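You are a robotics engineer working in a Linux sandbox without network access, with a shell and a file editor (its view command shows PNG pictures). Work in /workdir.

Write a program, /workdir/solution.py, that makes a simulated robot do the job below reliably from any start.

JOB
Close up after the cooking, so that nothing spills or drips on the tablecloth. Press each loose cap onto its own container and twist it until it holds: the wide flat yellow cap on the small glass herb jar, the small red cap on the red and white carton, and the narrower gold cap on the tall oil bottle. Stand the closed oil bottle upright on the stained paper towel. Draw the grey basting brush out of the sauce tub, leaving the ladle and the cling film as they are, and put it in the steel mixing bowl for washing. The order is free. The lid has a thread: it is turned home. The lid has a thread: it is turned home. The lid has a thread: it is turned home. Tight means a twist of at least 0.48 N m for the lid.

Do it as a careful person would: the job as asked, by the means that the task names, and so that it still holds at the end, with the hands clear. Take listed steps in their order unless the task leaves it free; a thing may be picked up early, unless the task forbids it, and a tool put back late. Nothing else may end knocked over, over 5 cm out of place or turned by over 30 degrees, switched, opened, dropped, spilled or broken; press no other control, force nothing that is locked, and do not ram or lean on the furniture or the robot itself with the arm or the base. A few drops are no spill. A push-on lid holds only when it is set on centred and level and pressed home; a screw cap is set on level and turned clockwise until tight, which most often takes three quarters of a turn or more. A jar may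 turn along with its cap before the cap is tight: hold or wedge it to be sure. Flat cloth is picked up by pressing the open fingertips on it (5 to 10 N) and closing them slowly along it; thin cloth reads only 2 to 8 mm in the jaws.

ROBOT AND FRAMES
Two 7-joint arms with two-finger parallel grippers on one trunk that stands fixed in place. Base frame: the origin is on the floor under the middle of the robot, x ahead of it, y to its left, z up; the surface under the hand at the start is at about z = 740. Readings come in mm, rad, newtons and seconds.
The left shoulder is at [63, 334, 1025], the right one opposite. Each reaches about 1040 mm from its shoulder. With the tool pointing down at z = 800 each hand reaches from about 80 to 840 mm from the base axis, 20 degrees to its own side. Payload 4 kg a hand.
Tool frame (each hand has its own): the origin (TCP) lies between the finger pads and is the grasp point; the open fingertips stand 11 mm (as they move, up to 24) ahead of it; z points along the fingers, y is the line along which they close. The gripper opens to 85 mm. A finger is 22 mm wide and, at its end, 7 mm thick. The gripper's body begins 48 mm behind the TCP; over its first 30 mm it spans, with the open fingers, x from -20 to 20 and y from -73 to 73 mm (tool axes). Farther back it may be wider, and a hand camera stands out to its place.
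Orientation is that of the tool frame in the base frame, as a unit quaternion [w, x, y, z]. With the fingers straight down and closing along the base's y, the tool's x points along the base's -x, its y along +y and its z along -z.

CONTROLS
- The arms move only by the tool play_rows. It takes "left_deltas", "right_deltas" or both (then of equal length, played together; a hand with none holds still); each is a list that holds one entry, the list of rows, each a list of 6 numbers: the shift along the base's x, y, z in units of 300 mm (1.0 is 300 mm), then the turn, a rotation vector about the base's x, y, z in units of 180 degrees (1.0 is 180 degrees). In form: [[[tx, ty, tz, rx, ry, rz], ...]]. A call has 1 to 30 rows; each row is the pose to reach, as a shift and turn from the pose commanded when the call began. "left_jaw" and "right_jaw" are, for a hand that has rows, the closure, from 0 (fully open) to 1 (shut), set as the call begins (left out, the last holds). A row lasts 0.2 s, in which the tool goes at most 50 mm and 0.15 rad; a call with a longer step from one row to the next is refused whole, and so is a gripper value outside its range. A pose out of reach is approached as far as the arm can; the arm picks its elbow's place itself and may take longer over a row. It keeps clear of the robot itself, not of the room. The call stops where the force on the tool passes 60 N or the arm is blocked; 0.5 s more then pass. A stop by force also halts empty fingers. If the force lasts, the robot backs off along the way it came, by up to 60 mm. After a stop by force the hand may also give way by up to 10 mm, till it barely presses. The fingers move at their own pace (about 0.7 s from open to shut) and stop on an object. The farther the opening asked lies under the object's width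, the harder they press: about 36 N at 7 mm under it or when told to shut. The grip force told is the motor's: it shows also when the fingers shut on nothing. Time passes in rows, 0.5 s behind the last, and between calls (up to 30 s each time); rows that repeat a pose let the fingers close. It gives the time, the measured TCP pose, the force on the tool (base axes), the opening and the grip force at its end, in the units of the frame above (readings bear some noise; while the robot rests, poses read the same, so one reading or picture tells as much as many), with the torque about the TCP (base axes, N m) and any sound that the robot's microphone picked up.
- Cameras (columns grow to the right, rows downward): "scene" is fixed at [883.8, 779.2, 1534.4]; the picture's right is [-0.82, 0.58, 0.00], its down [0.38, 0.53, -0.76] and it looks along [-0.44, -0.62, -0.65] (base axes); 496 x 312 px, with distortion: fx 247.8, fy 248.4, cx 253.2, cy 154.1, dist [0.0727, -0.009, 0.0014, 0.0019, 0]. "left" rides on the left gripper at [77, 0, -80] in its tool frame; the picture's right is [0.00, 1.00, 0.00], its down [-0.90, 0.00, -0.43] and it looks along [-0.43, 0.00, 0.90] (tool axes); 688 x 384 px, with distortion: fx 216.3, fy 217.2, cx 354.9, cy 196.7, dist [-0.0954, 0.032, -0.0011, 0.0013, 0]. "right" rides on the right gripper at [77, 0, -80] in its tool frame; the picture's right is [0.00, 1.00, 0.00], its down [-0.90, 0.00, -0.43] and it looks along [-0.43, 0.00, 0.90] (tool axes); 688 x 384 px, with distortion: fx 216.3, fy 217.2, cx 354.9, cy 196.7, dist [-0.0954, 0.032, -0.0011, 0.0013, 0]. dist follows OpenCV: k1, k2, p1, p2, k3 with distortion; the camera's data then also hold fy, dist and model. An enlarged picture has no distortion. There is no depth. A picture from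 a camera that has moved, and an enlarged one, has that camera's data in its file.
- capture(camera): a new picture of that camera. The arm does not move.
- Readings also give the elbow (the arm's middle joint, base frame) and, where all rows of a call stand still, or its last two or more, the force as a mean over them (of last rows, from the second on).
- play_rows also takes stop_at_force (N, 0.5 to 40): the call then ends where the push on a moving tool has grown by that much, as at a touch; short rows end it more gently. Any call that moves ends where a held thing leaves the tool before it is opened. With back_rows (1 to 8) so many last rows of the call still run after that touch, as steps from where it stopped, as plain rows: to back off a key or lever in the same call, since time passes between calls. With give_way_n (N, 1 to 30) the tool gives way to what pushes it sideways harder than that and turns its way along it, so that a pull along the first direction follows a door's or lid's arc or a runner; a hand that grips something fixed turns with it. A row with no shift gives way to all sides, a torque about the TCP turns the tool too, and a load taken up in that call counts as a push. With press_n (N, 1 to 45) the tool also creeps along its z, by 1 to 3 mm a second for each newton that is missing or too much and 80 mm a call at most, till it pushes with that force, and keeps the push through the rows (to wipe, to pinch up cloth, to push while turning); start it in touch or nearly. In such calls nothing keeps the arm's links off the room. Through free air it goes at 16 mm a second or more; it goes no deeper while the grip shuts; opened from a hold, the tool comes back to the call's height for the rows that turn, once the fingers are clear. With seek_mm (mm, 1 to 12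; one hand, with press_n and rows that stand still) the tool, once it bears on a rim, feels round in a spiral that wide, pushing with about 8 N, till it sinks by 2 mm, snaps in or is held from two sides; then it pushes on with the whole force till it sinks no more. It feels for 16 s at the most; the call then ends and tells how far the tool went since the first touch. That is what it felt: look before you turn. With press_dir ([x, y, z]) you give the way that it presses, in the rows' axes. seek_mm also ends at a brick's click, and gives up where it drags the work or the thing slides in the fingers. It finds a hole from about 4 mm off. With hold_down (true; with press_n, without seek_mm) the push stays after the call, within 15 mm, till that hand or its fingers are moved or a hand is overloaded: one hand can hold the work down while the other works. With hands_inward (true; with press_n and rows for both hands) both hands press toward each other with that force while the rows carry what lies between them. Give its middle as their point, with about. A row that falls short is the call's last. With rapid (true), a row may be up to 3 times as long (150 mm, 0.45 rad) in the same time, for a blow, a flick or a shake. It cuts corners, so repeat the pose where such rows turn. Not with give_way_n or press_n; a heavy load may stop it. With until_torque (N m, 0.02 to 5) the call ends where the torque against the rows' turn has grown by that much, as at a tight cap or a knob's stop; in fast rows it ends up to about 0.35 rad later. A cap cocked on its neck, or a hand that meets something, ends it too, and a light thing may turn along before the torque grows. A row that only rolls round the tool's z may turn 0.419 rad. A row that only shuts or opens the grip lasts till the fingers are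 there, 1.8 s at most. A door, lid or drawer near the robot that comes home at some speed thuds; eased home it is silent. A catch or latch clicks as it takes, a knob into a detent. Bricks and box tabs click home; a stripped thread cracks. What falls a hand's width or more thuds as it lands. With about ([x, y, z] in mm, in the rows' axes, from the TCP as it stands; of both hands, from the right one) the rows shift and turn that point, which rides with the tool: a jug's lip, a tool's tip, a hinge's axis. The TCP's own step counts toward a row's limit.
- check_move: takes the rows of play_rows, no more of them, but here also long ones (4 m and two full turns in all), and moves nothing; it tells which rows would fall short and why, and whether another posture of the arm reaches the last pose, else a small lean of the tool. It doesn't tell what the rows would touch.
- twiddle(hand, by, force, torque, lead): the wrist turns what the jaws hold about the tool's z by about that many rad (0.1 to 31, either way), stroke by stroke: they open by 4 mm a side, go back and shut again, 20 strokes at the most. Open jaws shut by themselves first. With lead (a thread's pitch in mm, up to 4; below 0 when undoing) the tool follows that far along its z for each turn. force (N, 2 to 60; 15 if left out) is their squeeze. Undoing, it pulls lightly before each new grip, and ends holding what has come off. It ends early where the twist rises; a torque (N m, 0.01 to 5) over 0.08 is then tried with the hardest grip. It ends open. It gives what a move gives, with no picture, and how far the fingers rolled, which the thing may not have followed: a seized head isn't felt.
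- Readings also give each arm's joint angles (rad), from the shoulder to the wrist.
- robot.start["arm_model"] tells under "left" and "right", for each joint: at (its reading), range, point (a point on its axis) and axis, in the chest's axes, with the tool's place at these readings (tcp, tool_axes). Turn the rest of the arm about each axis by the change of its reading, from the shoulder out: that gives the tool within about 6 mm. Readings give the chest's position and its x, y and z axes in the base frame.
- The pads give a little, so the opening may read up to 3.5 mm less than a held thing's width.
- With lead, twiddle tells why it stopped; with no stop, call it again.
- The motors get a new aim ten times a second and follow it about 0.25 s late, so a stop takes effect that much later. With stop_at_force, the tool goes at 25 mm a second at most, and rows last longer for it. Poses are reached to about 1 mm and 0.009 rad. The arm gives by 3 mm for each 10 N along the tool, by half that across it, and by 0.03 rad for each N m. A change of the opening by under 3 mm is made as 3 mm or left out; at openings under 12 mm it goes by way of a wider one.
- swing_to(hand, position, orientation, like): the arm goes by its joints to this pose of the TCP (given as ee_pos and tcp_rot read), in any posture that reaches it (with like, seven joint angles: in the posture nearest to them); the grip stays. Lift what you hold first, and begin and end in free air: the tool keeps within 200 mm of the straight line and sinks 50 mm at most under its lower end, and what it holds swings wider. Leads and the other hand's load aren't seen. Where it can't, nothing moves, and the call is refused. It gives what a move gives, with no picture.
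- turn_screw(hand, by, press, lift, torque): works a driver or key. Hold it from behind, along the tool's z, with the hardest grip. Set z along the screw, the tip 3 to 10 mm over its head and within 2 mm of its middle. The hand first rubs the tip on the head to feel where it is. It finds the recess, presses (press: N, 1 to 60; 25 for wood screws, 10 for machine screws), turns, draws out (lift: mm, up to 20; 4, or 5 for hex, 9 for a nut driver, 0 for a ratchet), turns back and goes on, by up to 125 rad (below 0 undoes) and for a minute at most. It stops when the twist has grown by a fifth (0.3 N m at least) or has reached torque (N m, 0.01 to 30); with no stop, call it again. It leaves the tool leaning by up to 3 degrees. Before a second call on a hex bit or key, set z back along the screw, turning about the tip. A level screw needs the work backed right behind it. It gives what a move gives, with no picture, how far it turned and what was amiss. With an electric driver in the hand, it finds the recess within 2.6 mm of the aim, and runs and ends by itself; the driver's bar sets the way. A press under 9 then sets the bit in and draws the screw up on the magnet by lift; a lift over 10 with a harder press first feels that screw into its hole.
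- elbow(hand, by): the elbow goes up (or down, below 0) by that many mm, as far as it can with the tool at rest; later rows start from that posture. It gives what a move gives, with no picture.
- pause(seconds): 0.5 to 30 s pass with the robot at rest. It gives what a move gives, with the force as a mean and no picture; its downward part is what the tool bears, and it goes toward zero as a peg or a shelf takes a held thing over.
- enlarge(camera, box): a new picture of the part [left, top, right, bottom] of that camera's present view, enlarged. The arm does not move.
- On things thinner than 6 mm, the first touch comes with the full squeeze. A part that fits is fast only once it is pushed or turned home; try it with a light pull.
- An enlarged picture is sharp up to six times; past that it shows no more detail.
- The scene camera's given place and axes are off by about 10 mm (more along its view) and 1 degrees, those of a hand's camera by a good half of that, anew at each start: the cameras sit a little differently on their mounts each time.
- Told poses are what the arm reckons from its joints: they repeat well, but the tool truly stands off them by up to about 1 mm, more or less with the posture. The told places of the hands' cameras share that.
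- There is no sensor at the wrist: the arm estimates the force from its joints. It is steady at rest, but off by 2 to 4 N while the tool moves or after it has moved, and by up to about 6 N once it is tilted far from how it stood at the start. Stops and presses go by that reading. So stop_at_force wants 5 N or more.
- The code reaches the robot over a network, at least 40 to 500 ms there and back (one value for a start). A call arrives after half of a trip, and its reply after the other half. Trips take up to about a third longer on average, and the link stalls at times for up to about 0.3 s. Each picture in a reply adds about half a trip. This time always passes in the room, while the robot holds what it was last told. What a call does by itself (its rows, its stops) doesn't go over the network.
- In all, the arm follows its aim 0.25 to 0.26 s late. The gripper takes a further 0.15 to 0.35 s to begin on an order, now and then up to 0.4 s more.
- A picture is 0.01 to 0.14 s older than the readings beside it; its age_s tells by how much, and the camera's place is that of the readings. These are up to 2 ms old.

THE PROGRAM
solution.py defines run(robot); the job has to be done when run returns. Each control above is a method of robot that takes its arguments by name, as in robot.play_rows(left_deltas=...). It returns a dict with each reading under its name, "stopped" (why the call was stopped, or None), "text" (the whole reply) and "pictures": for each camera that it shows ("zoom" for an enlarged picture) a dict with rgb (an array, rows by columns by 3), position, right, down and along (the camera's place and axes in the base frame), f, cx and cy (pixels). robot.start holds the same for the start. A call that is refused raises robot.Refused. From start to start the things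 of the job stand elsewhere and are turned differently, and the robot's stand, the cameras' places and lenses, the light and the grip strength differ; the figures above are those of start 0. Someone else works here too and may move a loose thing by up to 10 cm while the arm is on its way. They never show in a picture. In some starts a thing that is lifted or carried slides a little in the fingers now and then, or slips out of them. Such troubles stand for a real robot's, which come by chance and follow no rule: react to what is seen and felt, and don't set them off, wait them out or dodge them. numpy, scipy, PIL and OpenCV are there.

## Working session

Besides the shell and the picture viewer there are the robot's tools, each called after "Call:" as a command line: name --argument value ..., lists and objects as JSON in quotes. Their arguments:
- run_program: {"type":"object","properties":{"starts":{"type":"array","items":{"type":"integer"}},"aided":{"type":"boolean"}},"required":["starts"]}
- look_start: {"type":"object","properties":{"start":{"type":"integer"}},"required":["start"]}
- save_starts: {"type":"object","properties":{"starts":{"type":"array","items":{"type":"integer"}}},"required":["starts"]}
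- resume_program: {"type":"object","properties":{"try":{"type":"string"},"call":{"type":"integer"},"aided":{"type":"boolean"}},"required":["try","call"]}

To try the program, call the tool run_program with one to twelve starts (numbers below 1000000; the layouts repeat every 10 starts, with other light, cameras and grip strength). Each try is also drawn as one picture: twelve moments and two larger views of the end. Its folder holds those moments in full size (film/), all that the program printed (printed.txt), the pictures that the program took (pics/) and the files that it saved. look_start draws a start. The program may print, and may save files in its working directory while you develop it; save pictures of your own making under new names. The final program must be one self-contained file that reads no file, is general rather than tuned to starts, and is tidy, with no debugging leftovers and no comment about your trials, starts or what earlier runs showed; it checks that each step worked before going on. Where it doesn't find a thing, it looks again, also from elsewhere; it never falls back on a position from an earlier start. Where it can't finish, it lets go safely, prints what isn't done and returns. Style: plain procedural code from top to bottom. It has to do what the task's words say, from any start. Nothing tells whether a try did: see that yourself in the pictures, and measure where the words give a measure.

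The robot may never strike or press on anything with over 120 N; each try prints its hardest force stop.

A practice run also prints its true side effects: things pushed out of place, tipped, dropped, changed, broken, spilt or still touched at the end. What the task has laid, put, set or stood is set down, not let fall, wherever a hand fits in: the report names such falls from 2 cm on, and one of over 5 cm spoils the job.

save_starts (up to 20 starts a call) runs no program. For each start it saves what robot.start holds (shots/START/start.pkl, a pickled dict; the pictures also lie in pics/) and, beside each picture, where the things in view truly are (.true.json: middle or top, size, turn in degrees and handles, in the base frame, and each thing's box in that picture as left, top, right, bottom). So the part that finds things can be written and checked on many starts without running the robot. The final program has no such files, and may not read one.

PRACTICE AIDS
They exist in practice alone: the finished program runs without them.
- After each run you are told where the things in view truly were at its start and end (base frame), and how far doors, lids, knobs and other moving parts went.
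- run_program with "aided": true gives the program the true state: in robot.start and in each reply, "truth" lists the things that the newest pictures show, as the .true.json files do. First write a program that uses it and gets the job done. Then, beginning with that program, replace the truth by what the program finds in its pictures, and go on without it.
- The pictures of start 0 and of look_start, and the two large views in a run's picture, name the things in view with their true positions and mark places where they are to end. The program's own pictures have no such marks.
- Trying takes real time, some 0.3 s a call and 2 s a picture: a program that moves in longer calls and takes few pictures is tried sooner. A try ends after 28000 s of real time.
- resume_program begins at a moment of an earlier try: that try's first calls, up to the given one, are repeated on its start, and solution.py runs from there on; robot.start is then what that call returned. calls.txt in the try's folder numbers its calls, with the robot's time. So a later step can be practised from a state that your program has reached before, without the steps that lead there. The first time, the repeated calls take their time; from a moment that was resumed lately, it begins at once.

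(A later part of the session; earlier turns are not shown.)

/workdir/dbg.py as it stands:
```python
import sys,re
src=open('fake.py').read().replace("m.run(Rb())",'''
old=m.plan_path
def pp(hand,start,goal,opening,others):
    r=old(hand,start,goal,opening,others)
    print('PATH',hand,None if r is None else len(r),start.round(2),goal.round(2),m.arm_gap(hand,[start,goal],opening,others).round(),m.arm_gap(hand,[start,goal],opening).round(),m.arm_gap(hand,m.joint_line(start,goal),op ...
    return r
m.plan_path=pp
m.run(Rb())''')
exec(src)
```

```bash
cd /workdir && cat src/p3_move.py src/p4_see.py
```

```text
# ---------------------------------------------------------------- moving

def act(control, **arguments):
    reply = getattr(S["robot"], control)(**arguments)
    S["now"] = {**S["now"], **reply}
    return reply


def pose(hand):
    w, x, y, z = S["now"][hand + "_tcp_rot"]
    return np.array(S["now"][hand + "_ee_pos"], float), Rotation.from_quat([x, y, z, w]).as_matrix()


def joints(hand):
    return np.array(S["now"][hand + "_joint angles"], float)


def jaw_width(hand):
    return S["now"][hand + "_width"]


def still_held(hand):
    grip = S[hand]["grip"]
    return grip is not None and jaw_width(hand) > grip.get("shut", OPEN) + 2


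def other_arm(hand):
    return arm_spheres(OTHER[hand], joints(OTHER[hand]), jaw_width(OTHER[hand]))[0]


def play(hand, rows, **options):
    return act("play_rows", **{hand + "_deltas": [np.asarray(rows, float).tolist()]}, **options)


def set_jaws(hand, opening):
    """Drive the fingers to that opening; 0 grips with full force."""
    play(hand, np.zeros((1, 6)), **{hand + "_jaw": float(np.clip(1 - opening / OPEN, 0, 1))})
    return jaw_width(hand)


def travel(hand, points, rots, pace=30.0, **options):
    """Take the tool through the poses in straight lines, at pace mm a row; returns why it stopped, or None."""
    pos, rot = pose(hand)
    stations = []
    for point, goal in zip(points, rots):
        turn = Rotation.from_matrix(goal @ rot.T).as_rotvec()
        count = int(max(np.linalg.norm(point - pos) / pace, np.linalg.norm(turn) / min(0.135, pace / 200))) + 1
        stations += [(pos + f * (point - pos), Rotation.from_rotvec(f * turn).as_matrix() @ rot)
                     for f in np.arange(1, count + 1) / count]
        pos, rot = point, goal
    pos, rot = pose(hand)
    for first in range(0, len(stations), 23):
        part = stations[first:first + 23]
        reply = play(hand, [np.r_[(p - pos) / 300, Rotation.from_matrix(r @ rot.T).as_rotvec() / np.pi]
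                            for p, r in part], **options)
        pos, rot = part[-1]
        if reply["stopped"]:
            return reply["stopped"]
        if np.linalg.norm(pose(hand)[0] - pos) > 12:
            return "the arm fell short"
    return None


def move(hand, pos, rot=None, pace=30.0, **options):
    """A straight move that must not meet anything."""
    stopped = travel(hand, [np.asarray(pos, float)], [pose(hand)[1] if rot is None else rot], pace, **options)
    if stopped:
        raise Trouble(f"{hand} hand: {stopped}")


def settle(hand, pos, rot):
    """Take out what is left of the way to a pose."""
    for _ in range(3):
        now, tool = pose(hand)
        shift, turn = pos - now, Rotation.from_matrix(rot @ tool.T).as_rotvec()
        if np.linalg.norm(shift) < 0.4 and np.linalg.norm(turn) < 0.005:
            break
        play(hand, [0.6 * np.r_[shift / 300, turn / np.pi]])


def hop(hand, pos, rot, q, splits=2):
    """One swing by the joints, in halves if the arm refuses it whole."""
    x, y, z, w = Rotation.from_matrix(rot).as_quat().tolist()
    try:
        reply = act("swing_to", hand=hand, position=np.asarray(pos, float).tolist(), orientation=[w, x, y, z],
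                    like=q.tolist())
    except S["robot"].Refused as refusal:
        if not splits:
            raise Trouble(f"{hand} hand: {refusal}")
        half = (joints(hand) + q) / 2
        hop(hand, *(part[0] for part in forward(hand, half)[:2]), half, splits - 1)
        return hop(hand, pos, rot, q, splits - 1)
    if reply["stopped"]:
        raise Trouble(f"{hand} hand: {reply['stopped']}")


def free_posture(hand, pos, rot, need=15.0):
    """A posture for that pose that is clear of everything, preferably near the present one, or None."""
    found = postures(hand, pos, rot)[:8]
    if len(found):
        gaps = arm_gap(hand, found, jaw_width(hand), other_arm(hand))
        costs = np.arange(len(found)) * 0.15 + np.abs(found - joints(hand)).max(1) - np.minimum(gaps, 40) / 40
        for k in np.argsort(costs):
            if gaps[k] > need:
                return found[k]
    return None


def go(hand, pos, rot, q=None):
    """Bring a hand to a pose through free air, round the other arm and all that stands on the table."""
    q = free_posture(hand, pos, rot) if q is None else q
    if q is None:
        raise Trouble(f"the {hand} hand cannot reach {np.round(pos)}")
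    glide = plan_glide(hand, pos, rot, q, jaw_width(hand), other_arm(hand))
    note("go", hand, pos.round(), "glide" if glide else "swing")  #DBG
    if glide:
        stopped = travel(hand, *glide, pace=42)
        if stopped and "fell short" not in stopped:
            raise Trouble(f"{hand} hand: {stopped}")
        note("  off", stopped, (joints(hand) - q).round(2))  #DBG
        if not stopped and np.abs(joints(hand) - q).max() < (0.15 if rot[2, 2] > -0.8 else 0.45):
            return
    path = plan_path(hand, joints(hand), q, jaw_width(hand), other_arm(hand))
    if path is None:
        raise Trouble(f"the {hand} hand has no free way to {np.round(pos)}")
    stops, last = [], joints(hand)
    for corner in path:
        tcps = forward(hand, np.linspace(last, corner, 9))[0]
        bulge = np.linalg.norm(tcps - np.linspace(tcps[0], tcps[-1], 9), axis=1).max()
        stops += list(np.linspace(last, corner, int(np.sqrt(bulge / 30)) + 2)[1:])
        last = corner
    for stop in stops[:-1]:
        hop(hand, *(part[0] for part in forward(hand, stop)[:2]), stop)
    hop(hand, pos, rot, q)


def raise_hand(hand):
    """Lift a hand straight up over all that stands on the table, as far as it goes freely."""
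    pos, rot = pose(hand)
    for top in (1130, 1070, 1000):
        line = np.linspace(pos, np.r_[pos[:2], top], 7)[1:]
        way = follow(hand, joints(hand), line, rot) if pos[2] < top - 10 else None
        if way is not None:
            gaps = arm_gap(hand, way, jaw_width(hand), other_arm(hand))
            if gaps.min() > min(gaps[0], 15) - 2:
                travel(hand, line[-1:], [rot], pace=40)
                return


def go_high(hand, pos):
    """Bring a hand to a place high over the table, trusting nothing to stand where it stood."""
    S["wary"] = True
    S["wary"] = bool(arm_gap(hand, joints(hand), jaw_width(hand))[0] > 0)
    try:
        go(hand, np.asarray(pos, float), from_above(np.pi, 0.3))
    finally:
        S["wary"] = False


def park(hand):
    if np.linalg.norm(pose(hand)[0] - LOOKOUTS[hand][0]) > 10:
        raise_hand(hand)
        go_high(hand, LOOKOUTS[hand][0])


# ---------------------------------------------------------------- reading pictures

def lens_pose(picture):
    """Place and axes (right, down, along) of the camera, with its mount's measured error taken out."""
    axes = np.array([picture["right"], picture["down"], picture["along"]], float).T
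    error = S[picture["hand"]]["camera"]
    return picture["position"] + axes @ error[:3], axes @ turned(error[3:], 1.0)


def project(picture, points):
    place, axes = lens_pose(picture)
    seen = (np.asarray(points, float) - place) @ axes
    x, y = (seen[..., k] / np.maximum(seen[..., 2], 1.0) for k in range(2))
    if picture.get("dist") is not None:
        k1, k2, p1, p2, _ = picture["dist"]
        r2 = np.minimum(x * x + y * y, 4.0)
        gain = 1 + k1 * r2 + k2 * r2 * r2
        x, y = x * gain + 2 * p1 * x * y + p2 * (r2 + 2 * x * x), y * gain + p1 * (r2 + 2 * y * y) + 2 * p2 * x * y
    return np.stack([picture["cx"] + picture["f"] * x, picture["cy"] + picture.get("fy", picture["f"]) * y], -1)


def on_level(picture, pixel, height):
    """Where the ray through a pixel of an enlarged picture is that high over the table."""
    place, axes = lens_pose(picture)
    ray = axes @ [pixel[0] - picture["cx"], pixel[1] - picture["cy"], picture["f"]]
    return (place + ray * (TABLE + height - place[2]) / ray[2])[:2]


def developed(picture, hand):
    """The picture with its colours as shares of the tablecloth's white."""
    rgb = np.asarray(picture["rgb"], np.float32)
    least = cv2.blur(rgb, (5, 5)).min(2)
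    low, high = np.percentile(least, (80, 96))
    white = np.median(rgb[(least >= low) & (least <= high)], axis=0)
    cast = S[hand].setdefault("cast", white / white.mean())
    return dict(picture, hand=hand, rgb=rgb / (cast * white.mean()))


def colours(picture, points):
    """The colours that a picture shows at a grid of points; NaN outside it."""
    pixels = project(picture, points).astype(np.float32)
    return cv2.remap(picture["rgb"], pixels, None, cv2.INTER_LINEAR, borderValue=(np.nan,) * 3)


def ramp(values, zero, one):
    return np.clip((values - zero) / (one - zero), 0, 1)


def likeness(rgb, kind):
    """How much colours look like a kind of surface, from 0 to 1."""
    logs = np.log(rgb + 0.05)
    red, yellow, light = logs[..., 0] - logs[..., 1], logs[..., 1] - logs[..., 2], rgb.mean(-1)
    if kind == "red":
        return ramp(red, 0.3, 0.6) * ramp(yellow, 0.3, 0.18)
    if kind == "yellow":
        return ramp(yellow, 0.25, 0.5) * ramp(red, 0.06, 0.13) * ramp(red, 0.45, 0.35)
    if kind == "lemon":
        return ramp(yellow, 0.5, 1.0) * ramp(red, 0.06, 0.13) * ramp(red, 0.45, 0.35)
    if kind == "herbs":
        return ramp(yellow, 0.12, 0.3) * ramp(red, 0.06, -0.01)
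    if kind == "glass":
        return ramp(yellow - red, 0.0, 0.08) * ramp(light, 0.85, 0.65) * ramp(red, 0.16, 0.1)
    if kind == "slate":
        return ramp(red + yellow, -0.03, -0.1) * ramp(light, 0.9, 0.75) * ramp(light, 0.25, 0.4)
    if kind == "paper":
        return ramp(rgb[..., 0], 0.8, 1.15)
    if kind == "light":
        return rgb.max(-1)
    plain = ramp(np.hypot(red, yellow), 0.22, 0.12)
    return plain * (ramp(light, 0.5, 0.75) if kind == "white" else ramp(light, 0.7, 0.4))


def level_map(pictures, xs, ys, height, kind):
    """The likeness on a level grid, as a mean over the pictures in which steep views count most."""
    points = np.stack(np.broadcast_arrays(xs[:, None], ys, TABLE + height), -1)
    total, weights = 0.0, 1e-3
    for picture in pictures:
        like = likeness(colours(picture, points), kind)
        rays = picture["position"] - points
        weight = np.isfinite(like) * (rays[..., 2] / np.linalg.norm(rays, axis=-1)) ** 2
        total, weights = total + weight * np.nan_to_num(like), weights + weight
    return (total / weights).astype(np.float32)


def stencil(bands, reach, yaw):
    """Weights on a square grid that take the mean over each band round a core of the thing."""
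    u = reach[:, None] * np.cos(yaw) + reach * np.sin(yaw)
    v = reach * np.cos(yaw) - reach[:, None] * np.sin(yaw)
    total = 0.0
    for (middle, long, wide, taper), inner, outer, weight in bands:
        a, b = np.abs(u - middle) - long, np.abs(v) - wide - taper * (u - middle)
        distance = np.hypot(np.maximum(a, 0), np.maximum(b, 0)) + np.minimum(np.maximum(a, b), 0)
        step = reach[1] - reach[0]
        band = ramp(distance, inner - step / 2, inner + step / 2) * ramp(distance, outer + step / 2, outer - step / 2)
        total = total + weight * band / band.sum()
    return total.astype(np.float32)


def search(pictures, marks, low, high, step, yaws=(0.0,), rises=(0.0,), barred=()):
    """The best fit of a thing's marks between two corners on the table: [x, y, yaw], rise and score."""
    size = max(np.hypot(abs(core[0]) + core[1], core[2]) + outer for _, _, core, _, outer, _ in marks)
    rim = int(size / step) + 1
    wide_xs, wide_ys = (low[k] + step * np.arange(-rim, int((high[k] - low[k]) / step) + rim + 1) for k in range(2))
    xs, ys = wide_xs[rim:-rim], wide_ys[rim:-rim]
    penalty = sum(9.0 * (np.hypot(xs[:, None] - x, ys - y) < 30) for x, y, _ in barred)
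    layers = sorted({mark[:2] for mark in marks})
    maps = {rise: [level_map(pictures, wide_xs, wide_ys, height + rise, kind) for height, kind in layers] for rise in rises}
    best = None
    for yaw in yaws:
        stencils = [stencil([mark[2:] for mark in marks if mark[:2] == layer], step * np.arange(-rim, rim + 1), yaw)
                    for layer in layers]
        for rise in rises:
            scores = sum(cv2.matchTemplate(a, b, cv2.TM_CCORR) for a, b in zip(maps[rise], stencils)) - penalty
            if best is None or scores.max() > best[0].max():
                best = scores, yaw, rise
    scores, yaw, rise = best
    i, j = np.unravel_index(scores.argmax(), scores.shape)
    hill = np.maximum(scores - scores[i, j] + 0.06, 0) * (np.hypot(xs[:, None] - xs[i], ys - ys[j]) < 10 * step)
    return [hill.sum(1) @ xs / hill.sum(), hill.sum(0) @ ys / hill.sum(), yaw], rise, float(scores[i, j])


def search_near(pictures, marks, place, reach, step, **options):
    return search(pictures, marks, np.subtract(place[:2], reach), np.add(place[:2], reach), step, **options)


# A mark is a band that should look like a kind of surface (or, with a weight below 0, should not):
# height, kind, core, inner and outer distance from the core, weight. A core is a point or a level
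# quadrangle: its middle along the thing, half length, half width and taper.
POINT = (0, 0, 0, 0)


def patch(height, kind, radius, inner, outer, core=POINT):
    return [(height, kind, core, -200, radius, 1.0), (height, kind, core, inner, outer, -1.0)]


def border(height, kind, radius, band, weight=1.0, core=POINT):
    return [(height, kind, core, radius - band, radius, weight), (height, kind, core, radius, radius + band, -weight)]


FROM_AFAR = {
    "bottle": [(height, "glass", POINT, -1, radius, 1 / 6)
               for height, radius in ((20, 24), (80, 24), (140, 24), (190, 24), (240, 10), (275, 10))],
    "carton": [(121, "red", POINT, 17, 24, 1.0), (121, "red", POINT, 52, 64, -1.0)],
    "jar": patch(66, "herbs", 10, 26, 36) + patch(106, "yellow", 16, 26, 36),
    "bowl": [(110, "dark", POINT, 70, 106, 1.0), (110, "dark", POINT, 118, 140, -1.0)],
    "yellow cap": patch(18, "lemon", 17, 24, 32),
    "gold cap": patch(20, "yellow", 13, 20, 28),
    "red cap": patch(11, "red", 10, 18, 28),
}
FROM_NEAR = {
    "bottle": border(288, "light", 10.3, 2, 0.9) + border(268, "light", 8.3, 2, -0.9),
    "carton": [(122, "red", POINT, 11, 15.8, -1.0), (122, "red", POINT, 15.8, 19, 1.0)],
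    "jar": border(88, "herbs", 12.5, 2),
    "bowl": border(110, "dark", 109, 8),
    "yellow cap": border(18, "yellow", 18.8, 3),
    "gold cap": border(20, "yellow", 15.6, 3),
    "red cap": border(11, "red", 12.8, 3),
}
CAPPED = {
    "bottle": border(294, "yellow", 15.8, 3),
    "carton": [(138, "red", POINT, 10, 12.5, 0.7), (122, "red", POINT, 14.6, 15.8, -0.7),
               (122, "red", POINT, 17, 22, 0.3), (122, "red", POINT, 47, 52, -0.3)],
    "jar": border(106, "yellow", 19, 3),
}
OUTLINES = {"bottle": border(195, "white", 11, 3, -1.0, (0, 20, 20, 0)), "carton": border(121, "red", 0, 4, 1.0, (0, 37, 23.5, 0))}
TOWEL = patch(0, "paper", 0, 0, 40, (0, 125, 114, 0))
BRISTLES, HEAD = (-64, 20, 19, 0), (-17, 26, 16, -0.19)
BRUSH = border(0, "slate", 0, 7, 0.6, HEAD) + border(0, "dark", 0, 7, 0.4, BRISTLES)


def hide(pictures, shapes):
    """Blank out upright prisms, so that neither they nor what they cover count any longer."""
    angles = np.linspace(0, 2 * np.pi, 16, endpoint=False) + 0.01
    circle = np.c_[np.cos(angles), np.sin(angles)]
    for picture in pictures:
        for x, y, yaw, long, wide, corner, height in shapes:
            plan = np.sign(circle) * (long - corner, wide - corner) + circle * (corner + 4)
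            plan = plan @ turned(UP, yaw)[:2, :2].T + (x, y)
            corners = project(picture, [at(point, z) for point in plan for z in (0, height)])
            cv2.fillConvexPoly(picture["rgb"], cv2.convexHull(corners.astype(np.int32)), (np.nan,) * 3)


def fit_camera(hand, pictures):
    """Find how a hand camera sits on its mount from pictures of the yellow cap; returns the misfit in mm."""
    height, radius = CAPS["yellow cap"][1], 19.13
    angles, radii = np.linspace(0, 2 * np.pi, 90), np.arange(0.05, 26, 0.1)
    spokes = np.array([heading(angle) for angle in angles])[:, None] * radii[:, None]
    S[hand]["camera"], sights = np.zeros(6), []
    for picture in pictures:
        middle = at(search_near([picture], FROM_NEAR["yellow cap"], THINGS["yellow cap"], 35, 0.4)[0], height)
        seen = 0.1 * np.median(np.nansum(likeness(colours(picture, middle + spokes), "yellow"), axis=1))
        sights.append((project(picture, middle), seen / (picture["position"][2] - middle[2])))

    def misfits(values):
        S[hand]["camera"] = values[:6] * (1, 1, 1, 0.002, 0.002, 0.002)
        rows = [(*(on_level(picture, pixel, height) - values[6:]),
                 3 * (size * (lens_pose(picture)[0][2] - TABLE - height) - radius))
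                for picture, (pixel, size) in zip(pictures, sights)]
        return np.r_[np.ravel(rows), values[:6] / 20]

    best = least_squares(misfits, np.r_[np.zeros(6), THINGS["yellow cap"][:2]]).x
    return np.abs(misfits(best)[:-6]).max()
```

```bash
cd /workdir && cat src/p5_look.py src/dbg.py build.sh
```

```text
# ---------------------------------------------------------------- looking

def capture(hand):
    picture = act("capture", camera=hand)["pictures"][hand]
    save(picture, "wide")  #DBG
    return developed(picture, hand)


def enlarge(hand, point, span):
    """An enlarged picture of about span mm round a point."""
    pos, rot = pose(hand)
    lens = dict(S["robot"].start["pictures"][hand], hand=hand, position=pos + rot @ CAMERA,
                **dict(zip(("right", "down", "along"), CAMERA_AXES @ rot.T)))
    u, v = project(lens, point)
    half = max(span / 2 * lens["f"] / ((point - lens["position"]) @ lens["along"]), 32)
    box = np.clip((u - half * 1.3, v - half, u + half * 1.3, v + half), 0, np.shape(lens["rgb"])[1::-1] * 2)
    picture = act("enlarge", camera=hand, box=box.astype(int).tolist())["pictures"]["zoom"]
    save(picture, "zoom")  #DBG
    return developed(picture, hand)


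def hover(hand, point, yaw=None, heights=(200, 280, 360, 430)):
    """Bring a hand's camera straight above a point."""
    yaw = yaw_of(pose(hand)[1]) if yaw is None else yaw
    for height in heights:
        for turn in (0, 0.5, -0.5, 1, -1, 1.6, -1.6, 2.3, -2.3, 3.1):
            rot = from_above(yaw + turn)
            pos = point + UP * height - rot @ CAMERA
            if gap_to_room(placed(hand_and_load(hand, jaw_width(hand)), pos, rot))[0] > 25:
                q = free_posture(hand, pos, rot, 25)
                if q is not None and abs(q[6]) < 2.7:
                    return go(hand, pos, rot, q)
    raise Trouble(f"the {hand} hand has no place to look at {np.round(point)} from")


def require(*names):
    for name in names:
        if name not in THINGS:
            raise Trouble(f"the {name} is not to be seen")


def examine(name, yaw=None):
    """Measure a thing from straight above, and see whether it wears its cap; returns the picture, or None."""
    hand = "left" if THINGS[name][1] > S["middle"] + 170 else "right"
    hand = "right" if still_held("left") or still_held("right") else hand
    for _ in range(3):
        aim = at(THINGS[name], TOP_HEIGHT[name])
        if name == "bowl":
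            hover(hand, aim, yaw, (280, 360))
            picture, step = capture(hand), 1.5
        else:
            hover(hand, aim, yaw)
            picture, step = enlarge(hand, aim, 130), 0.4
        fits = [search_near([picture], marks[name], aim, 45, step) for marks in (FROM_NEAR, CAPPED) if name in marks]
        best = int(np.argmax([score for _, _, score in fits]))
        place, _, score = fits[best]
        note("examine", name, np.round(place, 1), [round(f[2], 2) for f in fits])  #DBG
        if score < 0.42:
            return None
        if name in OUTLINES:
            turns = np.arange(0, np.pi if name == "carton" else np.pi / 2, 0.03)
            turn = search_near([picture], OUTLINES[name], place, 1, 1, yaws=turns)[0][2]
            place[2] = THINGS[name][2] + wrapped(turn - THINGS[name][2], np.pi)
        THINGS[name], S["capped"][name] = place, best == 1
        if np.hypot(*(place[:2] - aim[:2])) < 8 * step / 0.4:
            return picture
    return None


def locate(name, yaw=None):
    require(name)
    picture = examine(name, yaw)
    if picture is None:
        raise Trouble(f"the {name} is no longer where it was")
    return picture


def calibrate(hand):
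    """Look at the yellow cap from two heights and two opposite sides to learn how the camera sits."""
    locate("yellow cap")
    aim, pictures = at(THINGS["yellow cap"], TOP_HEIGHT["yellow cap"]), []
    for height, yaw in ((400, -1.57), (200, -1.57), (200, 1.57), (400, 1.57)):
        if not pictures:
            park(OTHER[hand])
        hover(hand, aim, yaw, (height, height + 60, height + 160))
        pictures.append(enlarge(hand, aim, 120))
    misfit = fit_camera(hand, pictures)
    note("calibrated", hand, S[hand]["camera"].round(3), round(misfit, 2))  #DBG
    if not misfit < 0.9:
        S[hand]["camera"] = np.zeros(6)
        raise Trouble(f"the pictures of the {hand} camera do not agree")
    S["calibrated"].append(hand)


def look_round(offset):
    """Pictures of the table from high above."""
    pictures = []
    for hand in HANDS:
        raise_hand(hand)
    for hand in HANDS:
        places = LOOKOUTS[hand][::-1] if hand == "left" else LOOKOUTS[hand]
        if hand == "right" and pose(hand)[0][1] > places[1][1]:
            places = places[::-1]
        for place in places:
            go_high(hand, np.add(place, offset))
            pictures.append(capture(hand))
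    return pictures


def find_table(pictures):
    """The table's near edge, and the towel, which tells where along the table the dishes stand."""
    xs = np.arange(100, 500, 2.0)
    white = np.median(level_map(pictures, xs, np.arange(-700, 300, 10.0), 0, "white"), axis=1)
    edge = xs[np.argmax(np.cumsum(0.5 - white))]
    towel, _, score = search(pictures, TOWEL, (edge + 100, -200), (edge + 250, 500), 4)
    note("towel", edge, np.round(towel), round(score, 2))  #DBG
    if score > 0.2:
        THINGS["towel"] = towel
        if "right" not in S["calibrated"] or not S["done"]:
            S.update(edge=edge, middle=towel[1] - 238)
    require("towel")


def find(name, pictures):
    """Search the pictures for a thing, and look closely at any likely place where it was not known to be."""
    known, barred = THINGS.pop(name, None), []
    low, high = (S["edge"] - 10, -850), (S["edge"] + 340, S["middle"] + (100 if name == "bowl" else 380))
    for _ in range(3):
        place, _, score = search(pictures, FROM_AFAR[name], low, high, 4, barred=barred)
        note("find", name, np.round(place), round(score, 2))  #DBG
        if score < 0.2:
            break
        if known is not None and np.hypot(place[0] - known[0], place[1] - known[1]) < 15:
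            THINGS[name] = known
            break
        THINGS[name] = place[:2] + [0.0 if known is None else known[2]]
        if examine(name) is not None:
            break
        barred.append(THINGS.pop(name))


def survey():
    """Bring all that is known of the table up to date, looking from further places for what is missing."""
    wanted = list(FROM_AFAR)
    for offset in ((0, 0, 0), (130, 115, 0), (-20, -115, -30)):
        pictures = look_round(offset)
        if len(wanted) == len(FROM_AFAR):
            find_table(pictures)
            S["views"] = pictures
        for name in FROM_AFAR:
            in_hand = still_held("right") and S["right"]["grip"]["name"] == name
            if in_hand or any(cap == name and S["capped"].get(container) for container, cap in CAP_OF.items()):
                THINGS.pop(name, None)
                wanted = [other for other in wanted if other != name]
            elif name in wanted:
                find(name, pictures)
            hide(pictures, prisms([name]))
        wanted = [name for name in wanted if name not in THINGS]
        for container, cap in CAP_OF.items():
            if cap in wanted and container in THINGS:
                examine(container)
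                wanted = [name for name in wanted if name != cap or not S["capped"][container]]
        if not wanted:
            break
    if "right" not in S["calibrated"]:
        for hand in HANDS:
            if hand not in S["calibrated"]:
                calibrate(hand)
        for name in FROM_AFAR:
            if name in THINGS:
                locate(name)


def cap_has_slid(cap):
    """Whether the cap in the right hand no longer reaches to both ends of its place between the fingers."""
    diameter, height = CAPS[cap]
    foot = tip_length(diameter) + TOP_GRIPS[cap][1]
    near, far = np.array([diameter / 2, 0, foot]), np.array([-diameter / 2, 0, foot - height])
    along = (far - near) / np.linalg.norm(far - near)
    points = np.array([near + 5.3 * along, far - 1.2 * along])[:, None] + np.linspace(-2, 2, 9)[:, None] * [0, 1, 0]
    pos, rot = pose("right")
    logs = np.log(colours(enlarge("right", pos + rot @ [0, 0, 12], 75), pos + points @ rot.T).mean(1) + 0.01)
    tints = logs[:, 0] - logs[:, 1] if cap == "red cap" else logs[:, 1] - logs[:, 2]
    note("in hand", cap, tints.round(2))  #DBG
    return not tints.min() > 0.3


def find_brush():
    """The brush's place in the last pictures of the whole table: its neck and the heading of its handle."""
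    place, height, score = search(S["views"], BRUSH, (S["edge"], -850), (S["edge"] + 520, S["middle"] + 650), 4,
                                  yaws=np.radians(np.arange(0, 360, 15)), rises=(15, 45, 75, 105))
    note("find brush", np.round(place, 1), height, round(score, 2))  #DBG
    if score < 0.22:
        raise Trouble("the brush is not to be seen")
    S["brush"] = (at(place, height), place[2])


def locate_brush(hand):
    """Measure the brush from both sides."""
    neck, yaw = S["brush"]
    pictures, head = [], neck - 30 * heading(yaw)
    for side in (-55, 55):
        hover(hand, head + side * heading(yaw + np.pi / 2), heights=(260, 340))
        pictures.append(enlarge(hand, head, 260))
    place, height, _ = search_near(pictures, BRUSH, neck, 36, 2, yaws=yaw + np.radians(np.arange(-25, 26, 5)),
                                   rises=neck[2] - TABLE + np.arange(-24, 25, 6))
    place, height, score = search_near(pictures, BRUSH, place, 4, 0.8, yaws=place[2] + np.radians(np.arange(-4, 5, 2)),
                                       rises=height + np.arange(-6, 7, 1.5))
    note("brush", np.round(place, 2), height, round(score, 2))  #DBG
    if score < 0.4:
        raise Trouble("the brush is no longer where it was")
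    S["brush"] = (at(place, max(height - 2, 12)), place[2])


def brush_is_in_bowl():
    score = search_near([locate("bowl")], patch(40, "slate", 11, 32, 42), THINGS["bowl"], 80, 2)[2]
    note("in bowl", round(score, 2))  #DBG
    return score > 0.4


def save(p, tag):
    import pickle, os
    S["n"] = S.get("n", 0) + 1
    pickle.dump({"pic": p, "pose": {h: pose(h) for h in HANDS}, "things": dict(THINGS), "w": {h: jaw_width(h) for h in HANDS}, "cam": {h: (S[h]["camera"], S[h].get("cast")) for h in HANDS}}, open(f"d{S['n']:03d}_{tag}.pkl", "wb"))
def note(*a):
    with open("notes.txt", "a") as f: print(S["now"]["time_s"], f"#{S.get('n', 0)}", *a, file=f)
def log(tag, h="right"):
    r = S["now"]
    ex = [l for l in r['text'].split('\n') if not l.startswith(('left_', 'right_', 'time_s', 'chest', 'left joints', 'right joints', 'stopped', 'head pan'))]
    note(tag, h[0], r[h + '_ee_pos'], 'F', r[h + '_wrist_force'], 'Tz', r['right_torque'][2], r['left_torque'][2],
          'w', r[h + '_width'], r[h + '_grip_force'], (r['stopped'] or '')[:70], ex or "")
# sh build.sh [final]
if [ "$1" = final ]; then cat src/p1_model.py src/p2_plan.py src/p3_move.py src/p4_see.py src/p5_look.py src/p6_steps.py | grep -v '#DBG' > solution.py
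else cat src/p1_model.py src/p2_plan.py src/p3_move.py src/p4_see.py src/p5_look.py src/dbg.py src/p6_steps.py > solution.py; fi
python3 -m py_compile solution.py && wc -l solution.py
```

```bash
cd /workdir && cat src/p6_steps.py
```

```text
# ---------------------------------------------------------------- taking and letting go

def squeeze(hand):
    """Shut the fingers on what the hand has come for, gently on the carton."""
    grip = S[hand]["grip"]
    grip["shut"] = grip["width"] - 5 if grip["name"] == "carton" else 0.0
    got = set_jaws(hand, grip["shut"])
    log("took " + grip["name"], hand)  #DBG
    if not still_held(hand) or abs(got - grip["width"]) > grip.get("slack", 4.5):
        raise Trouble(f"the {grip['name']} is not in the fingers")


def approach(hand, name, grip):
    """Bring the open fingers round a thing by the planned way."""
    set_jaws(hand, grip["opening"])
    go(hand, grip["before"], grip["rot"], grip["q"])
    S[hand]["grip"] = dict(grip, name=name)
    back = grip["before"] - grip["pos"]
    move(hand, grip["pos"] + back * (28 if name in CAPS else 55) / np.linalg.norm(back), grip["rot"])
    move(hand, grip["pos"], grip["rot"], stop_at_force=12)
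    settle(hand, grip["pos"], grip["rot"])


def take(hand, name, grip):
    approach(hand, name, grip)
    squeeze(hand)


def take_from_above(name):
    grip = plan_top_grip(name, GRIP_ROOM - 2)
    locate(name, grip and grip["yaw"])
    grip = plan_top_grip(name, GRIP_ROOM - 2)
    if grip is None:
        raise Trouble(f"no room to grip the {name}")
    take("right", name, grip)
    return grip


def lower(hand, pos, rot, margin=20.0):
    """Bring what the hand carries down until it bears, about where the tool is at that pose."""
    if pose(hand)[0][2] > pos[2] + margin:
        move(hand, pos + margin * UP, rot, pace=25)
    travel(hand, [pos - margin * UP], [rot], pace=3, stop_at_force=7)
    log("lowered", hand)  #DBG
    S[hand]["load"] = NOTHING


def release(hand):
    """Open the fingers and draw them away as they came."""
    grip, S[hand]["grip"], S[hand]["load"] = S[hand]["grip"], None, NOTHING
    if grip is not None:
        set_jaws(hand, grip["opening"])
        pos, rot = pose(hand)
        back = grip["before"] - grip["pos"]
        back = rot @ grip["rot"].T @ back if back[:2].any() else back
        for share in (1, 0.6, 0.25):
            clear = pos + share * back + (1 - share) * 130 * UP
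            if follow(hand, joints(hand), [(pos + clear) / 2, clear], rot) is not None:
                break
        travel(hand, [clear], [rot], pace=25)


def back_off():
    """Stand down a container and let go of all that bears on the table; a lifted cap or brush stays in hand."""
    for hand in HANDS[::-1]:
        grip, (pos, rot) = S[hand]["grip"], pose(hand)
        lifted = still_held(hand) and len(S[hand]["load"]) > 0
        if lifted and grip["name"] not in CAP_OF:
            travel(hand, [pos + 50 * UP], [rot], stop_at_force=25)
            continue
        if lifted:
            travel(hand, [np.r_[pos[:2], grip["pos"][2] - 20]], [rot], pace=4, stop_at_force=7)
        release(hand)


def put_down():
    """Return a cap or brush that is still in hand to where it was picked up."""
    for hand in HANDS[::-1]:
        grip = S[hand]["grip"]
        if still_held(hand):
            go(hand, grip["before"], grip["rot"], grip["q"])
            lower(hand, grip["pos"], grip["rot"])
            if grip["name"] in CAPS:
                THINGS[grip["name"]] = [grip["pos"][0], grip["pos"][1], 0.0]
        release(hand)
        if grip is not None:
            park(hand)


# ---------------------------------------------------------------- containers

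def carry(hand, name, goal, spins):
    """Lift a gripped container, carry it low over the table and stand it down."""
    route = plan_carry(hand, joints(hand), name, S[hand]["grip"]["width"], goal, spins, LIFTS)
    if route is None:
        raise Trouble(f"no way to carry the {name}")
    S[hand]["load"] = np.array([[0.0, 0.0, 0.0, 20.0]])
    stopped = travel(hand, route["tcps"][:1], route["tools"][:1], pace=12)
    log("lifted %s %d" % (name, route["lift"]), hand)  #DBG
    stopped = stopped or travel(hand, route["tcps"][1:], route["tools"][1:], pace=30)
    log("carried " + name, hand)  #DBG
    if stopped or not still_held(hand):
        del THINGS[name]
        raise Trouble(f"carrying the {name}: {stopped or 'it has slipped'}")
    lower(hand, route["tcps"][-1] - route["lift"] * UP, route["tools"][-1])
    THINGS[name] = [goal[0], goal[1], THINGS[name][2] + route["spin"]]
    release(hand)
    locate(name)


def move_container(name, place):
    """Move a container along the table with the right hand."""
    take_from_above(name)
    carry("right", name, place, [wrapped(place[2] - THINGS[name][2], np.pi) if name == "carton" else 0.0])


def make_room(name):
    """Move containers aside until the cap can be gripped and its container held; returns the hold."""
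    cap = CAP_OF[name]
    for _ in range(5):
        hold = (cap not in THINGS or plan_top_grip(cap, GRIP_ROOM)) and plan_hold(name, HOLD_ROOM)
        room = None if hold else plan_room(name)
        if room is None:
            break
        note("room", room)  #DBG
        S["homes"].setdefault(room[0], THINGS[room[0]])
        move_container(*room)
    return hold or hold_for(name)


def hold_for(name):
    hold = plan_hold(name, HOLD_ROOM - 4)
    if hold is None:
        raise Trouble(f"no room to hold the {name}")
    return hold


def stand_bottle():
    if not still_held("left"):
        locate("bottle")
        make_room("bottle")
        park("right")
        take("left", "bottle", hold_for("bottle"))
    park("right")
    along = pose("left")[1][:, 2]
    carry("left", "bottle", THINGS["towel"], np.radians([-90, -110, -70, -130]) - np.arctan2(along[1], along[0]))


# ---------------------------------------------------------------- caps

def roll_hand(angle, pace, sink=0.0, **options):
    """Turn the right hand clockwise about the upright."""
    count = int(abs(angle) / pace) + 1
    return play("right", np.linspace(0, 1, count + 1)[1:, None] * [0, 0, -sink / 300, 0, 0, -angle / np.pi], **options)


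def on_rim(name):
    """Where the right TCP is when the foot of the cap that it holds is level with the container's rim."""
    diameter, tips = TOP_GRIPS[CAP_OF[name]]
    return at(THINGS[name], TOP_HEIGHT[name] + tips + tip_length(diameter))


def depth_on(name):
    return on_rim(name)[2] - pose("right")[0][2]


def over_mouth(name, hold):
    """The right hand's pose and posture a little over a container, ready to twist."""
    pos, rot = on_rim(name) + 40 * UP, from_above(hold["twist"]["yaw"])
    return pos, rot, inverse("right", pos, rot, hold["twist"]["q"])[0][0]


def check_cap(cap):
    if not still_held("right") or cap_has_slid(cap):
        raise Trouble(f"the {cap} has slipped in the fingers")


def set_cap_on(name, hold):
    """Pick the cap up, lower it onto its container, hold that and press the cap over the neck."""
    cap = CAP_OF[name]
    grip = take_from_above(cap)
    del THINGS[cap]
    S["right"]["load"] = np.array([[0.0, 0.0, 15.0, 21.0]])
    move("right", grip["pos"] + 40 * UP)
    locate(name, hold["twist"]["yaw"])
    check_cap(cap)
    hold = hold_for(name)
    z = hold["rot"][:, 2]; note(f"hold {name} az{np.degrees(np.arctan2(z[1], z[0])):.0f} dip{np.degrees(np.arcsin(-z[2])):.0f} {'up' if hold['rot'][2, 0] > 0 else 'dn'} z{hold['pos'][2] - 740:.0f} w{hold['width']:.0f} st{hold['twist']['stroke']:.1f} used {hold['twist']['used']:.1f} yaw {hold['twist']['yaw']:.2f}")  #DBG
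    pos, rot, q = over_mouth(name, hold)
    go("right", pos, rot, q)
    check_cap(cap)
    move("right", on_rim(name) + 4 * UP, rot, pace=15, stop_at_force=12)
    settle("right", on_rim(name) + 4 * UP, rot)
    travel("right", [on_rim(name) - (CAP_DEPTH[name] + 5) * UP], [rot], pace=2, stop_at_force=7)
    log("touch %.1f" % depth_on(name))  #DBG
    check_cap(cap)
    take("left", name, hold)
    play("right", np.zeros((4, 6)), press_n=10)
    log("press %.1f" % depth_on(name))  #DBG
    if depth_on(name) < 2.5:
        play("right", np.zeros((2, 6)), press_n=10, seek_mm=5)
        log("seek %.1f" % depth_on(name))  #DBG
    if not 2.5 < depth_on(name) < CAP_DEPTH[name] + 6:
        raise Trouble(f"the {cap} does not go over the neck of the {name}")
    S["right"]["load"], S["turned"][name] = NOTHING, 0.0
    return hold


def grip_loose_cap(name):
    """Hold a container whose cap already sits on it, and grip the cap."""
    locate(name)
    hold, diameter = hold_for(name), CAPS[CAP_OF[name]][0]
    before, rot, q = over_mouth(name, hold)
    approach("right", CAP_OF[name], {"pos": on_rim(name) - CAP_DEPTH[name] * UP, "before": before, "rot": rot, "q": q,
                                     "width": diameter, "opening": diameter + 12})
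    take("left", name, hold)
    squeeze("right")
    play("right", np.zeros((2, 6)), press_n=10, seek_mm=3)
    return hold


def regrip(name, angle):
    """Let go of the cap, turn the hand by that angle and grip it again."""
    set_jaws("right", CAPS[CAP_OF[name]][0] + 10)
    roll_hand(angle, 0.3)
    roll_hand(0, 1, sink=CAP_DEPTH[name] - depth_on(name))
    squeeze("right")


def twist_between_hands():
    """The twist on the cap, as the mean of what the two hands feel."""
    return (S["now"]["right_torque"][2] - S["now"]["left_torque"][2]) / 2


def twist_home(name, twist):
    """Turn the cap clockwise, stroke by stroke, until it is tight."""
    rest, used, total, slow, felt = twist_between_hands(), twist["used"], 0.0, 0, []
    while total < 4 * np.pi and slow < 14:
        if twist["stroke"] - used < 0.1:
            regrip(name, -used)
            rest, used = (rest + twist_between_hands()) / 2, 0.0
        before = yaw_of(pose("right")[1])
        reply = roll_hand(0.06, 0.031) if slow else roll_hand(twist["stroke"] - used, 0.1, until_torque=0.35)
        step = wrapped(before - yaw_of(pose("right")[1]))
        used, total = used + step, total + step
        felt.append(twist_between_hands() - rest)
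        log("twist %.2f depth %.1f felt %.2f" % (total, depth_on(name), felt[-1]))  #DBG
        if np.mean(felt[-2:]) > TIGHT - 0.05 and felt[-1] > TIGHT:
            break
        slow = slow + 1 if reply["stopped"] or max(felt[-2:]) > 0.25 or slow == 1 else 0
    S["turned"][name] = S["turned"].get(name, 0.0) + total
    if np.mean(sorted(felt)[-2:]) < TIGHT_ENOUGH:
        raise Trouble(f"the cap of the {name} does not come tight")
    print(f"The cap of the {name} is tight: {max(felt):.2f} N m after {S['turned'][name]:.1f} rad.")


def close(name):
    require(name)
    if S["capped"][name]:
        locate(name)
    if not S["capped"][name]:
        require(CAP_OF[name])
    hold = make_room(name)
    hold = grip_loose_cap(name) if S["capped"][name] else set_cap_on(name, hold)
    S["capped"][name] = True
    twist_home(name, hold["twist"])
    release("right")
    locate(name)
    if not S["capped"][name]:
        raise Trouble(f"the cap is not on the {name}")
    S["done"].add(name)
    if name == "bottle":
        stand_bottle()
    release("left")


# ---------------------------------------------------------------- brush

def plan_brush_grip(hand):
    """A grip from above on the neck of the brush's head, or None."""
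    neck, yaw = S["brush"]
    for lean in (0.3, 0.0) if hand == "right" else (0.0,):
        for turn in sorted((0, np.pi), key=lambda turn: -np.cos(yaw + turn - yaw_of(pose(hand)[1]))):
            rot = turned(heading(yaw + np.pi / 2), lean) @ from_above(yaw + turn)
            pos = neck - rot[:, 2] * (tip_length(24) - 5)
            q = free_posture(hand, pos + 130 * UP, rot)
            way = None if q is None else follow(hand, q, [pos + 60 * UP, pos], rot)
            if way is not None and np.abs(way[:, 6]).max() < 2.8 and \
                    gap_to_prisms(arm_spheres(hand, way, 50), prisms(THINGS)).min() > 4:
                return {"pos": pos, "before": pos + 130 * UP, "rot": rot, "q": q, "width": 25.0, "opening": 50.0, "slack": 12}
    return None


def lift_brush(hand):
    """Pick the brush up; returns its neck and its axes in the tool frame."""
    locate_brush(hand)
    (neck, yaw), grip = S["brush"], plan_brush_grip(hand)
    if grip is None:
        raise Trouble("the brush is out of reach")
    take(hand, "brush", grip)
    reaches = np.arange(-70, 180, 20)
    S[hand]["load"] = np.c_[(neck + reaches[:, None] * heading(yaw) - grip["pos"]) @ grip["rot"], np.where(reaches < 10, 20, 10)]
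    move(hand, grip["pos"] + 30 * UP, pace=8)
    move(hand, grip["before"], pace=25)
    log("lifted brush", hand)  #DBG
    if not still_held(hand):
        raise Trouble("the brush has slipped")
    return grip["rot"].T @ (neck - grip["pos"]), grip["rot"].T @ turned(UP, yaw)


def lay_brush(hand, held, places):
    """Lay the brush down at the first of the places (neck, yaw, slope) that the hand can serve."""
    for neck, yaw, slope in places:
        rot = turned(UP, yaw) @ turned([0, 1, 0], -slope) @ held[1].T
        pos = neck - rot @ held[0]
        q = free_posture(hand, pos + 145 * UP, rot)
        way = None if q is None else follow(hand, q, [pos + 60 * UP, pos], rot)
        if way is not None and np.abs(way[:, 6]).max() < 2.8 and \
                gap_to_prisms(arm_spheres(hand, way, 50), prisms(set(THINGS) - {"bowl"})).min() > 15:
            break
    else:
        raise Trouble("no room to lay the brush down")
    note("lay", neck, yaw)  #DBG
    go(hand, pos + 145 * UP, rot, q)
    if not still_held(hand):
        raise Trouble("the brush has slipped")
    lower(hand, pos, rot, 25)
    release(hand)
    S["brush"] = (neck, yaw)


def move_brush():
    """Bring the brush to the bowl; out of the right hand's reach, it goes by way of the stained towel."""
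    if not brush_is_in_bowl():
        find_brush()
        if plan_brush_grip("right") is None:
            park("right")
            neck = at(THINGS["towel"], 12) + [-20, -10, 0]
            lay_brush("left", lift_brush("left"), [(neck, yaw, 0.0) for yaw in (-0.75, -2.4, 0.75)])
            park("left")
        held = lift_brush("right")
        locate("bowl")
        yaws = sorted(np.radians(np.arange(-180, 180, 30)), key=lambda yaw: -np.cos(yaw + 1.0))
        lay_brush("right", held, [(at(THINGS["bowl"], 62) + 22 * heading(yaw), yaw, 0.58) for yaw in yaws])
        neck, yaw = S["brush"]
        THINGS["brush"] = [*(neck + 75 * heading(yaw))[:2], yaw]
        if not brush_is_in_bowl():
            del THINGS["brush"]
            raise Trouble("the brush is not in the bowl")
    S["done"].add("brush")


# ---------------------------------------------------------------- the job

def open_steps():
    """What is still to do, in order: what is amiss, the step that mends it and its arguments."""
    steps = [] if "brush" in S["done"] else [("the brush is not in the bowl", move_brush, ())]
    steps += [(f"the {name} is not closed", close, (name,)) for name in CAP_OF
              if name not in S["done"] or not S["capped"].get(name)]
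    if not {"bottle", "towel"} <= set(THINGS) or np.abs(np.subtract(THINGS["bottle"], THINGS["towel"])[:2]).max() > 65:
        steps.append(("the bottle is not on the towel", stand_bottle if "bottle" in S["done"] else None, ()))
    for name, home in reversed(list(S["homes"].items())):
        away = np.subtract(THINGS.get(name, home), home)
        if name != "bottle" and (np.hypot(*away[:2]) > 25 or abs(wrapped(away[2], np.pi)) > 0.25):
            steps.append((f"the {name} is not back in its place", move_container, (name, home)))
    return steps


def run(robot):
    S.update(robot=robot, now=robot.start, edge=200.0, middle=0.0, wary=False, calibrated=[],
             capped={}, turned={}, homes={}, done=set())
    load_arms(robot.start)
    tried = []
    for _ in range(6 * TRIES):
        try:
            back_off()
            survey()
            put_down()
            steps = [step for step in open_steps() if step[1] and tried.count(step[0]) < TRIES]
            if not steps:
                break
            lack, step, arguments = steps[0]
            tried.append(lack)
            note("STEP", lack)  #DBG
            step(*arguments)
        except (Trouble, robot.Refused) as trouble:
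            note("TROUBLE", trouble)  #DBG
            print(f"Looking again: {trouble}.")
    for step, arguments in ((back_off, ()), (put_down, ()), (park, ("left",)), (park, ("right",))):
        try:
            step(*arguments)
        except (Trouble, robot.Refused) as trouble:
            print(f"While clearing the hands: {trouble}.")
    undone = [lack for lack, _, _ in open_steps()]
    print("Not done: " + "; ".join(undone) + "." if undone else "Done.")
```

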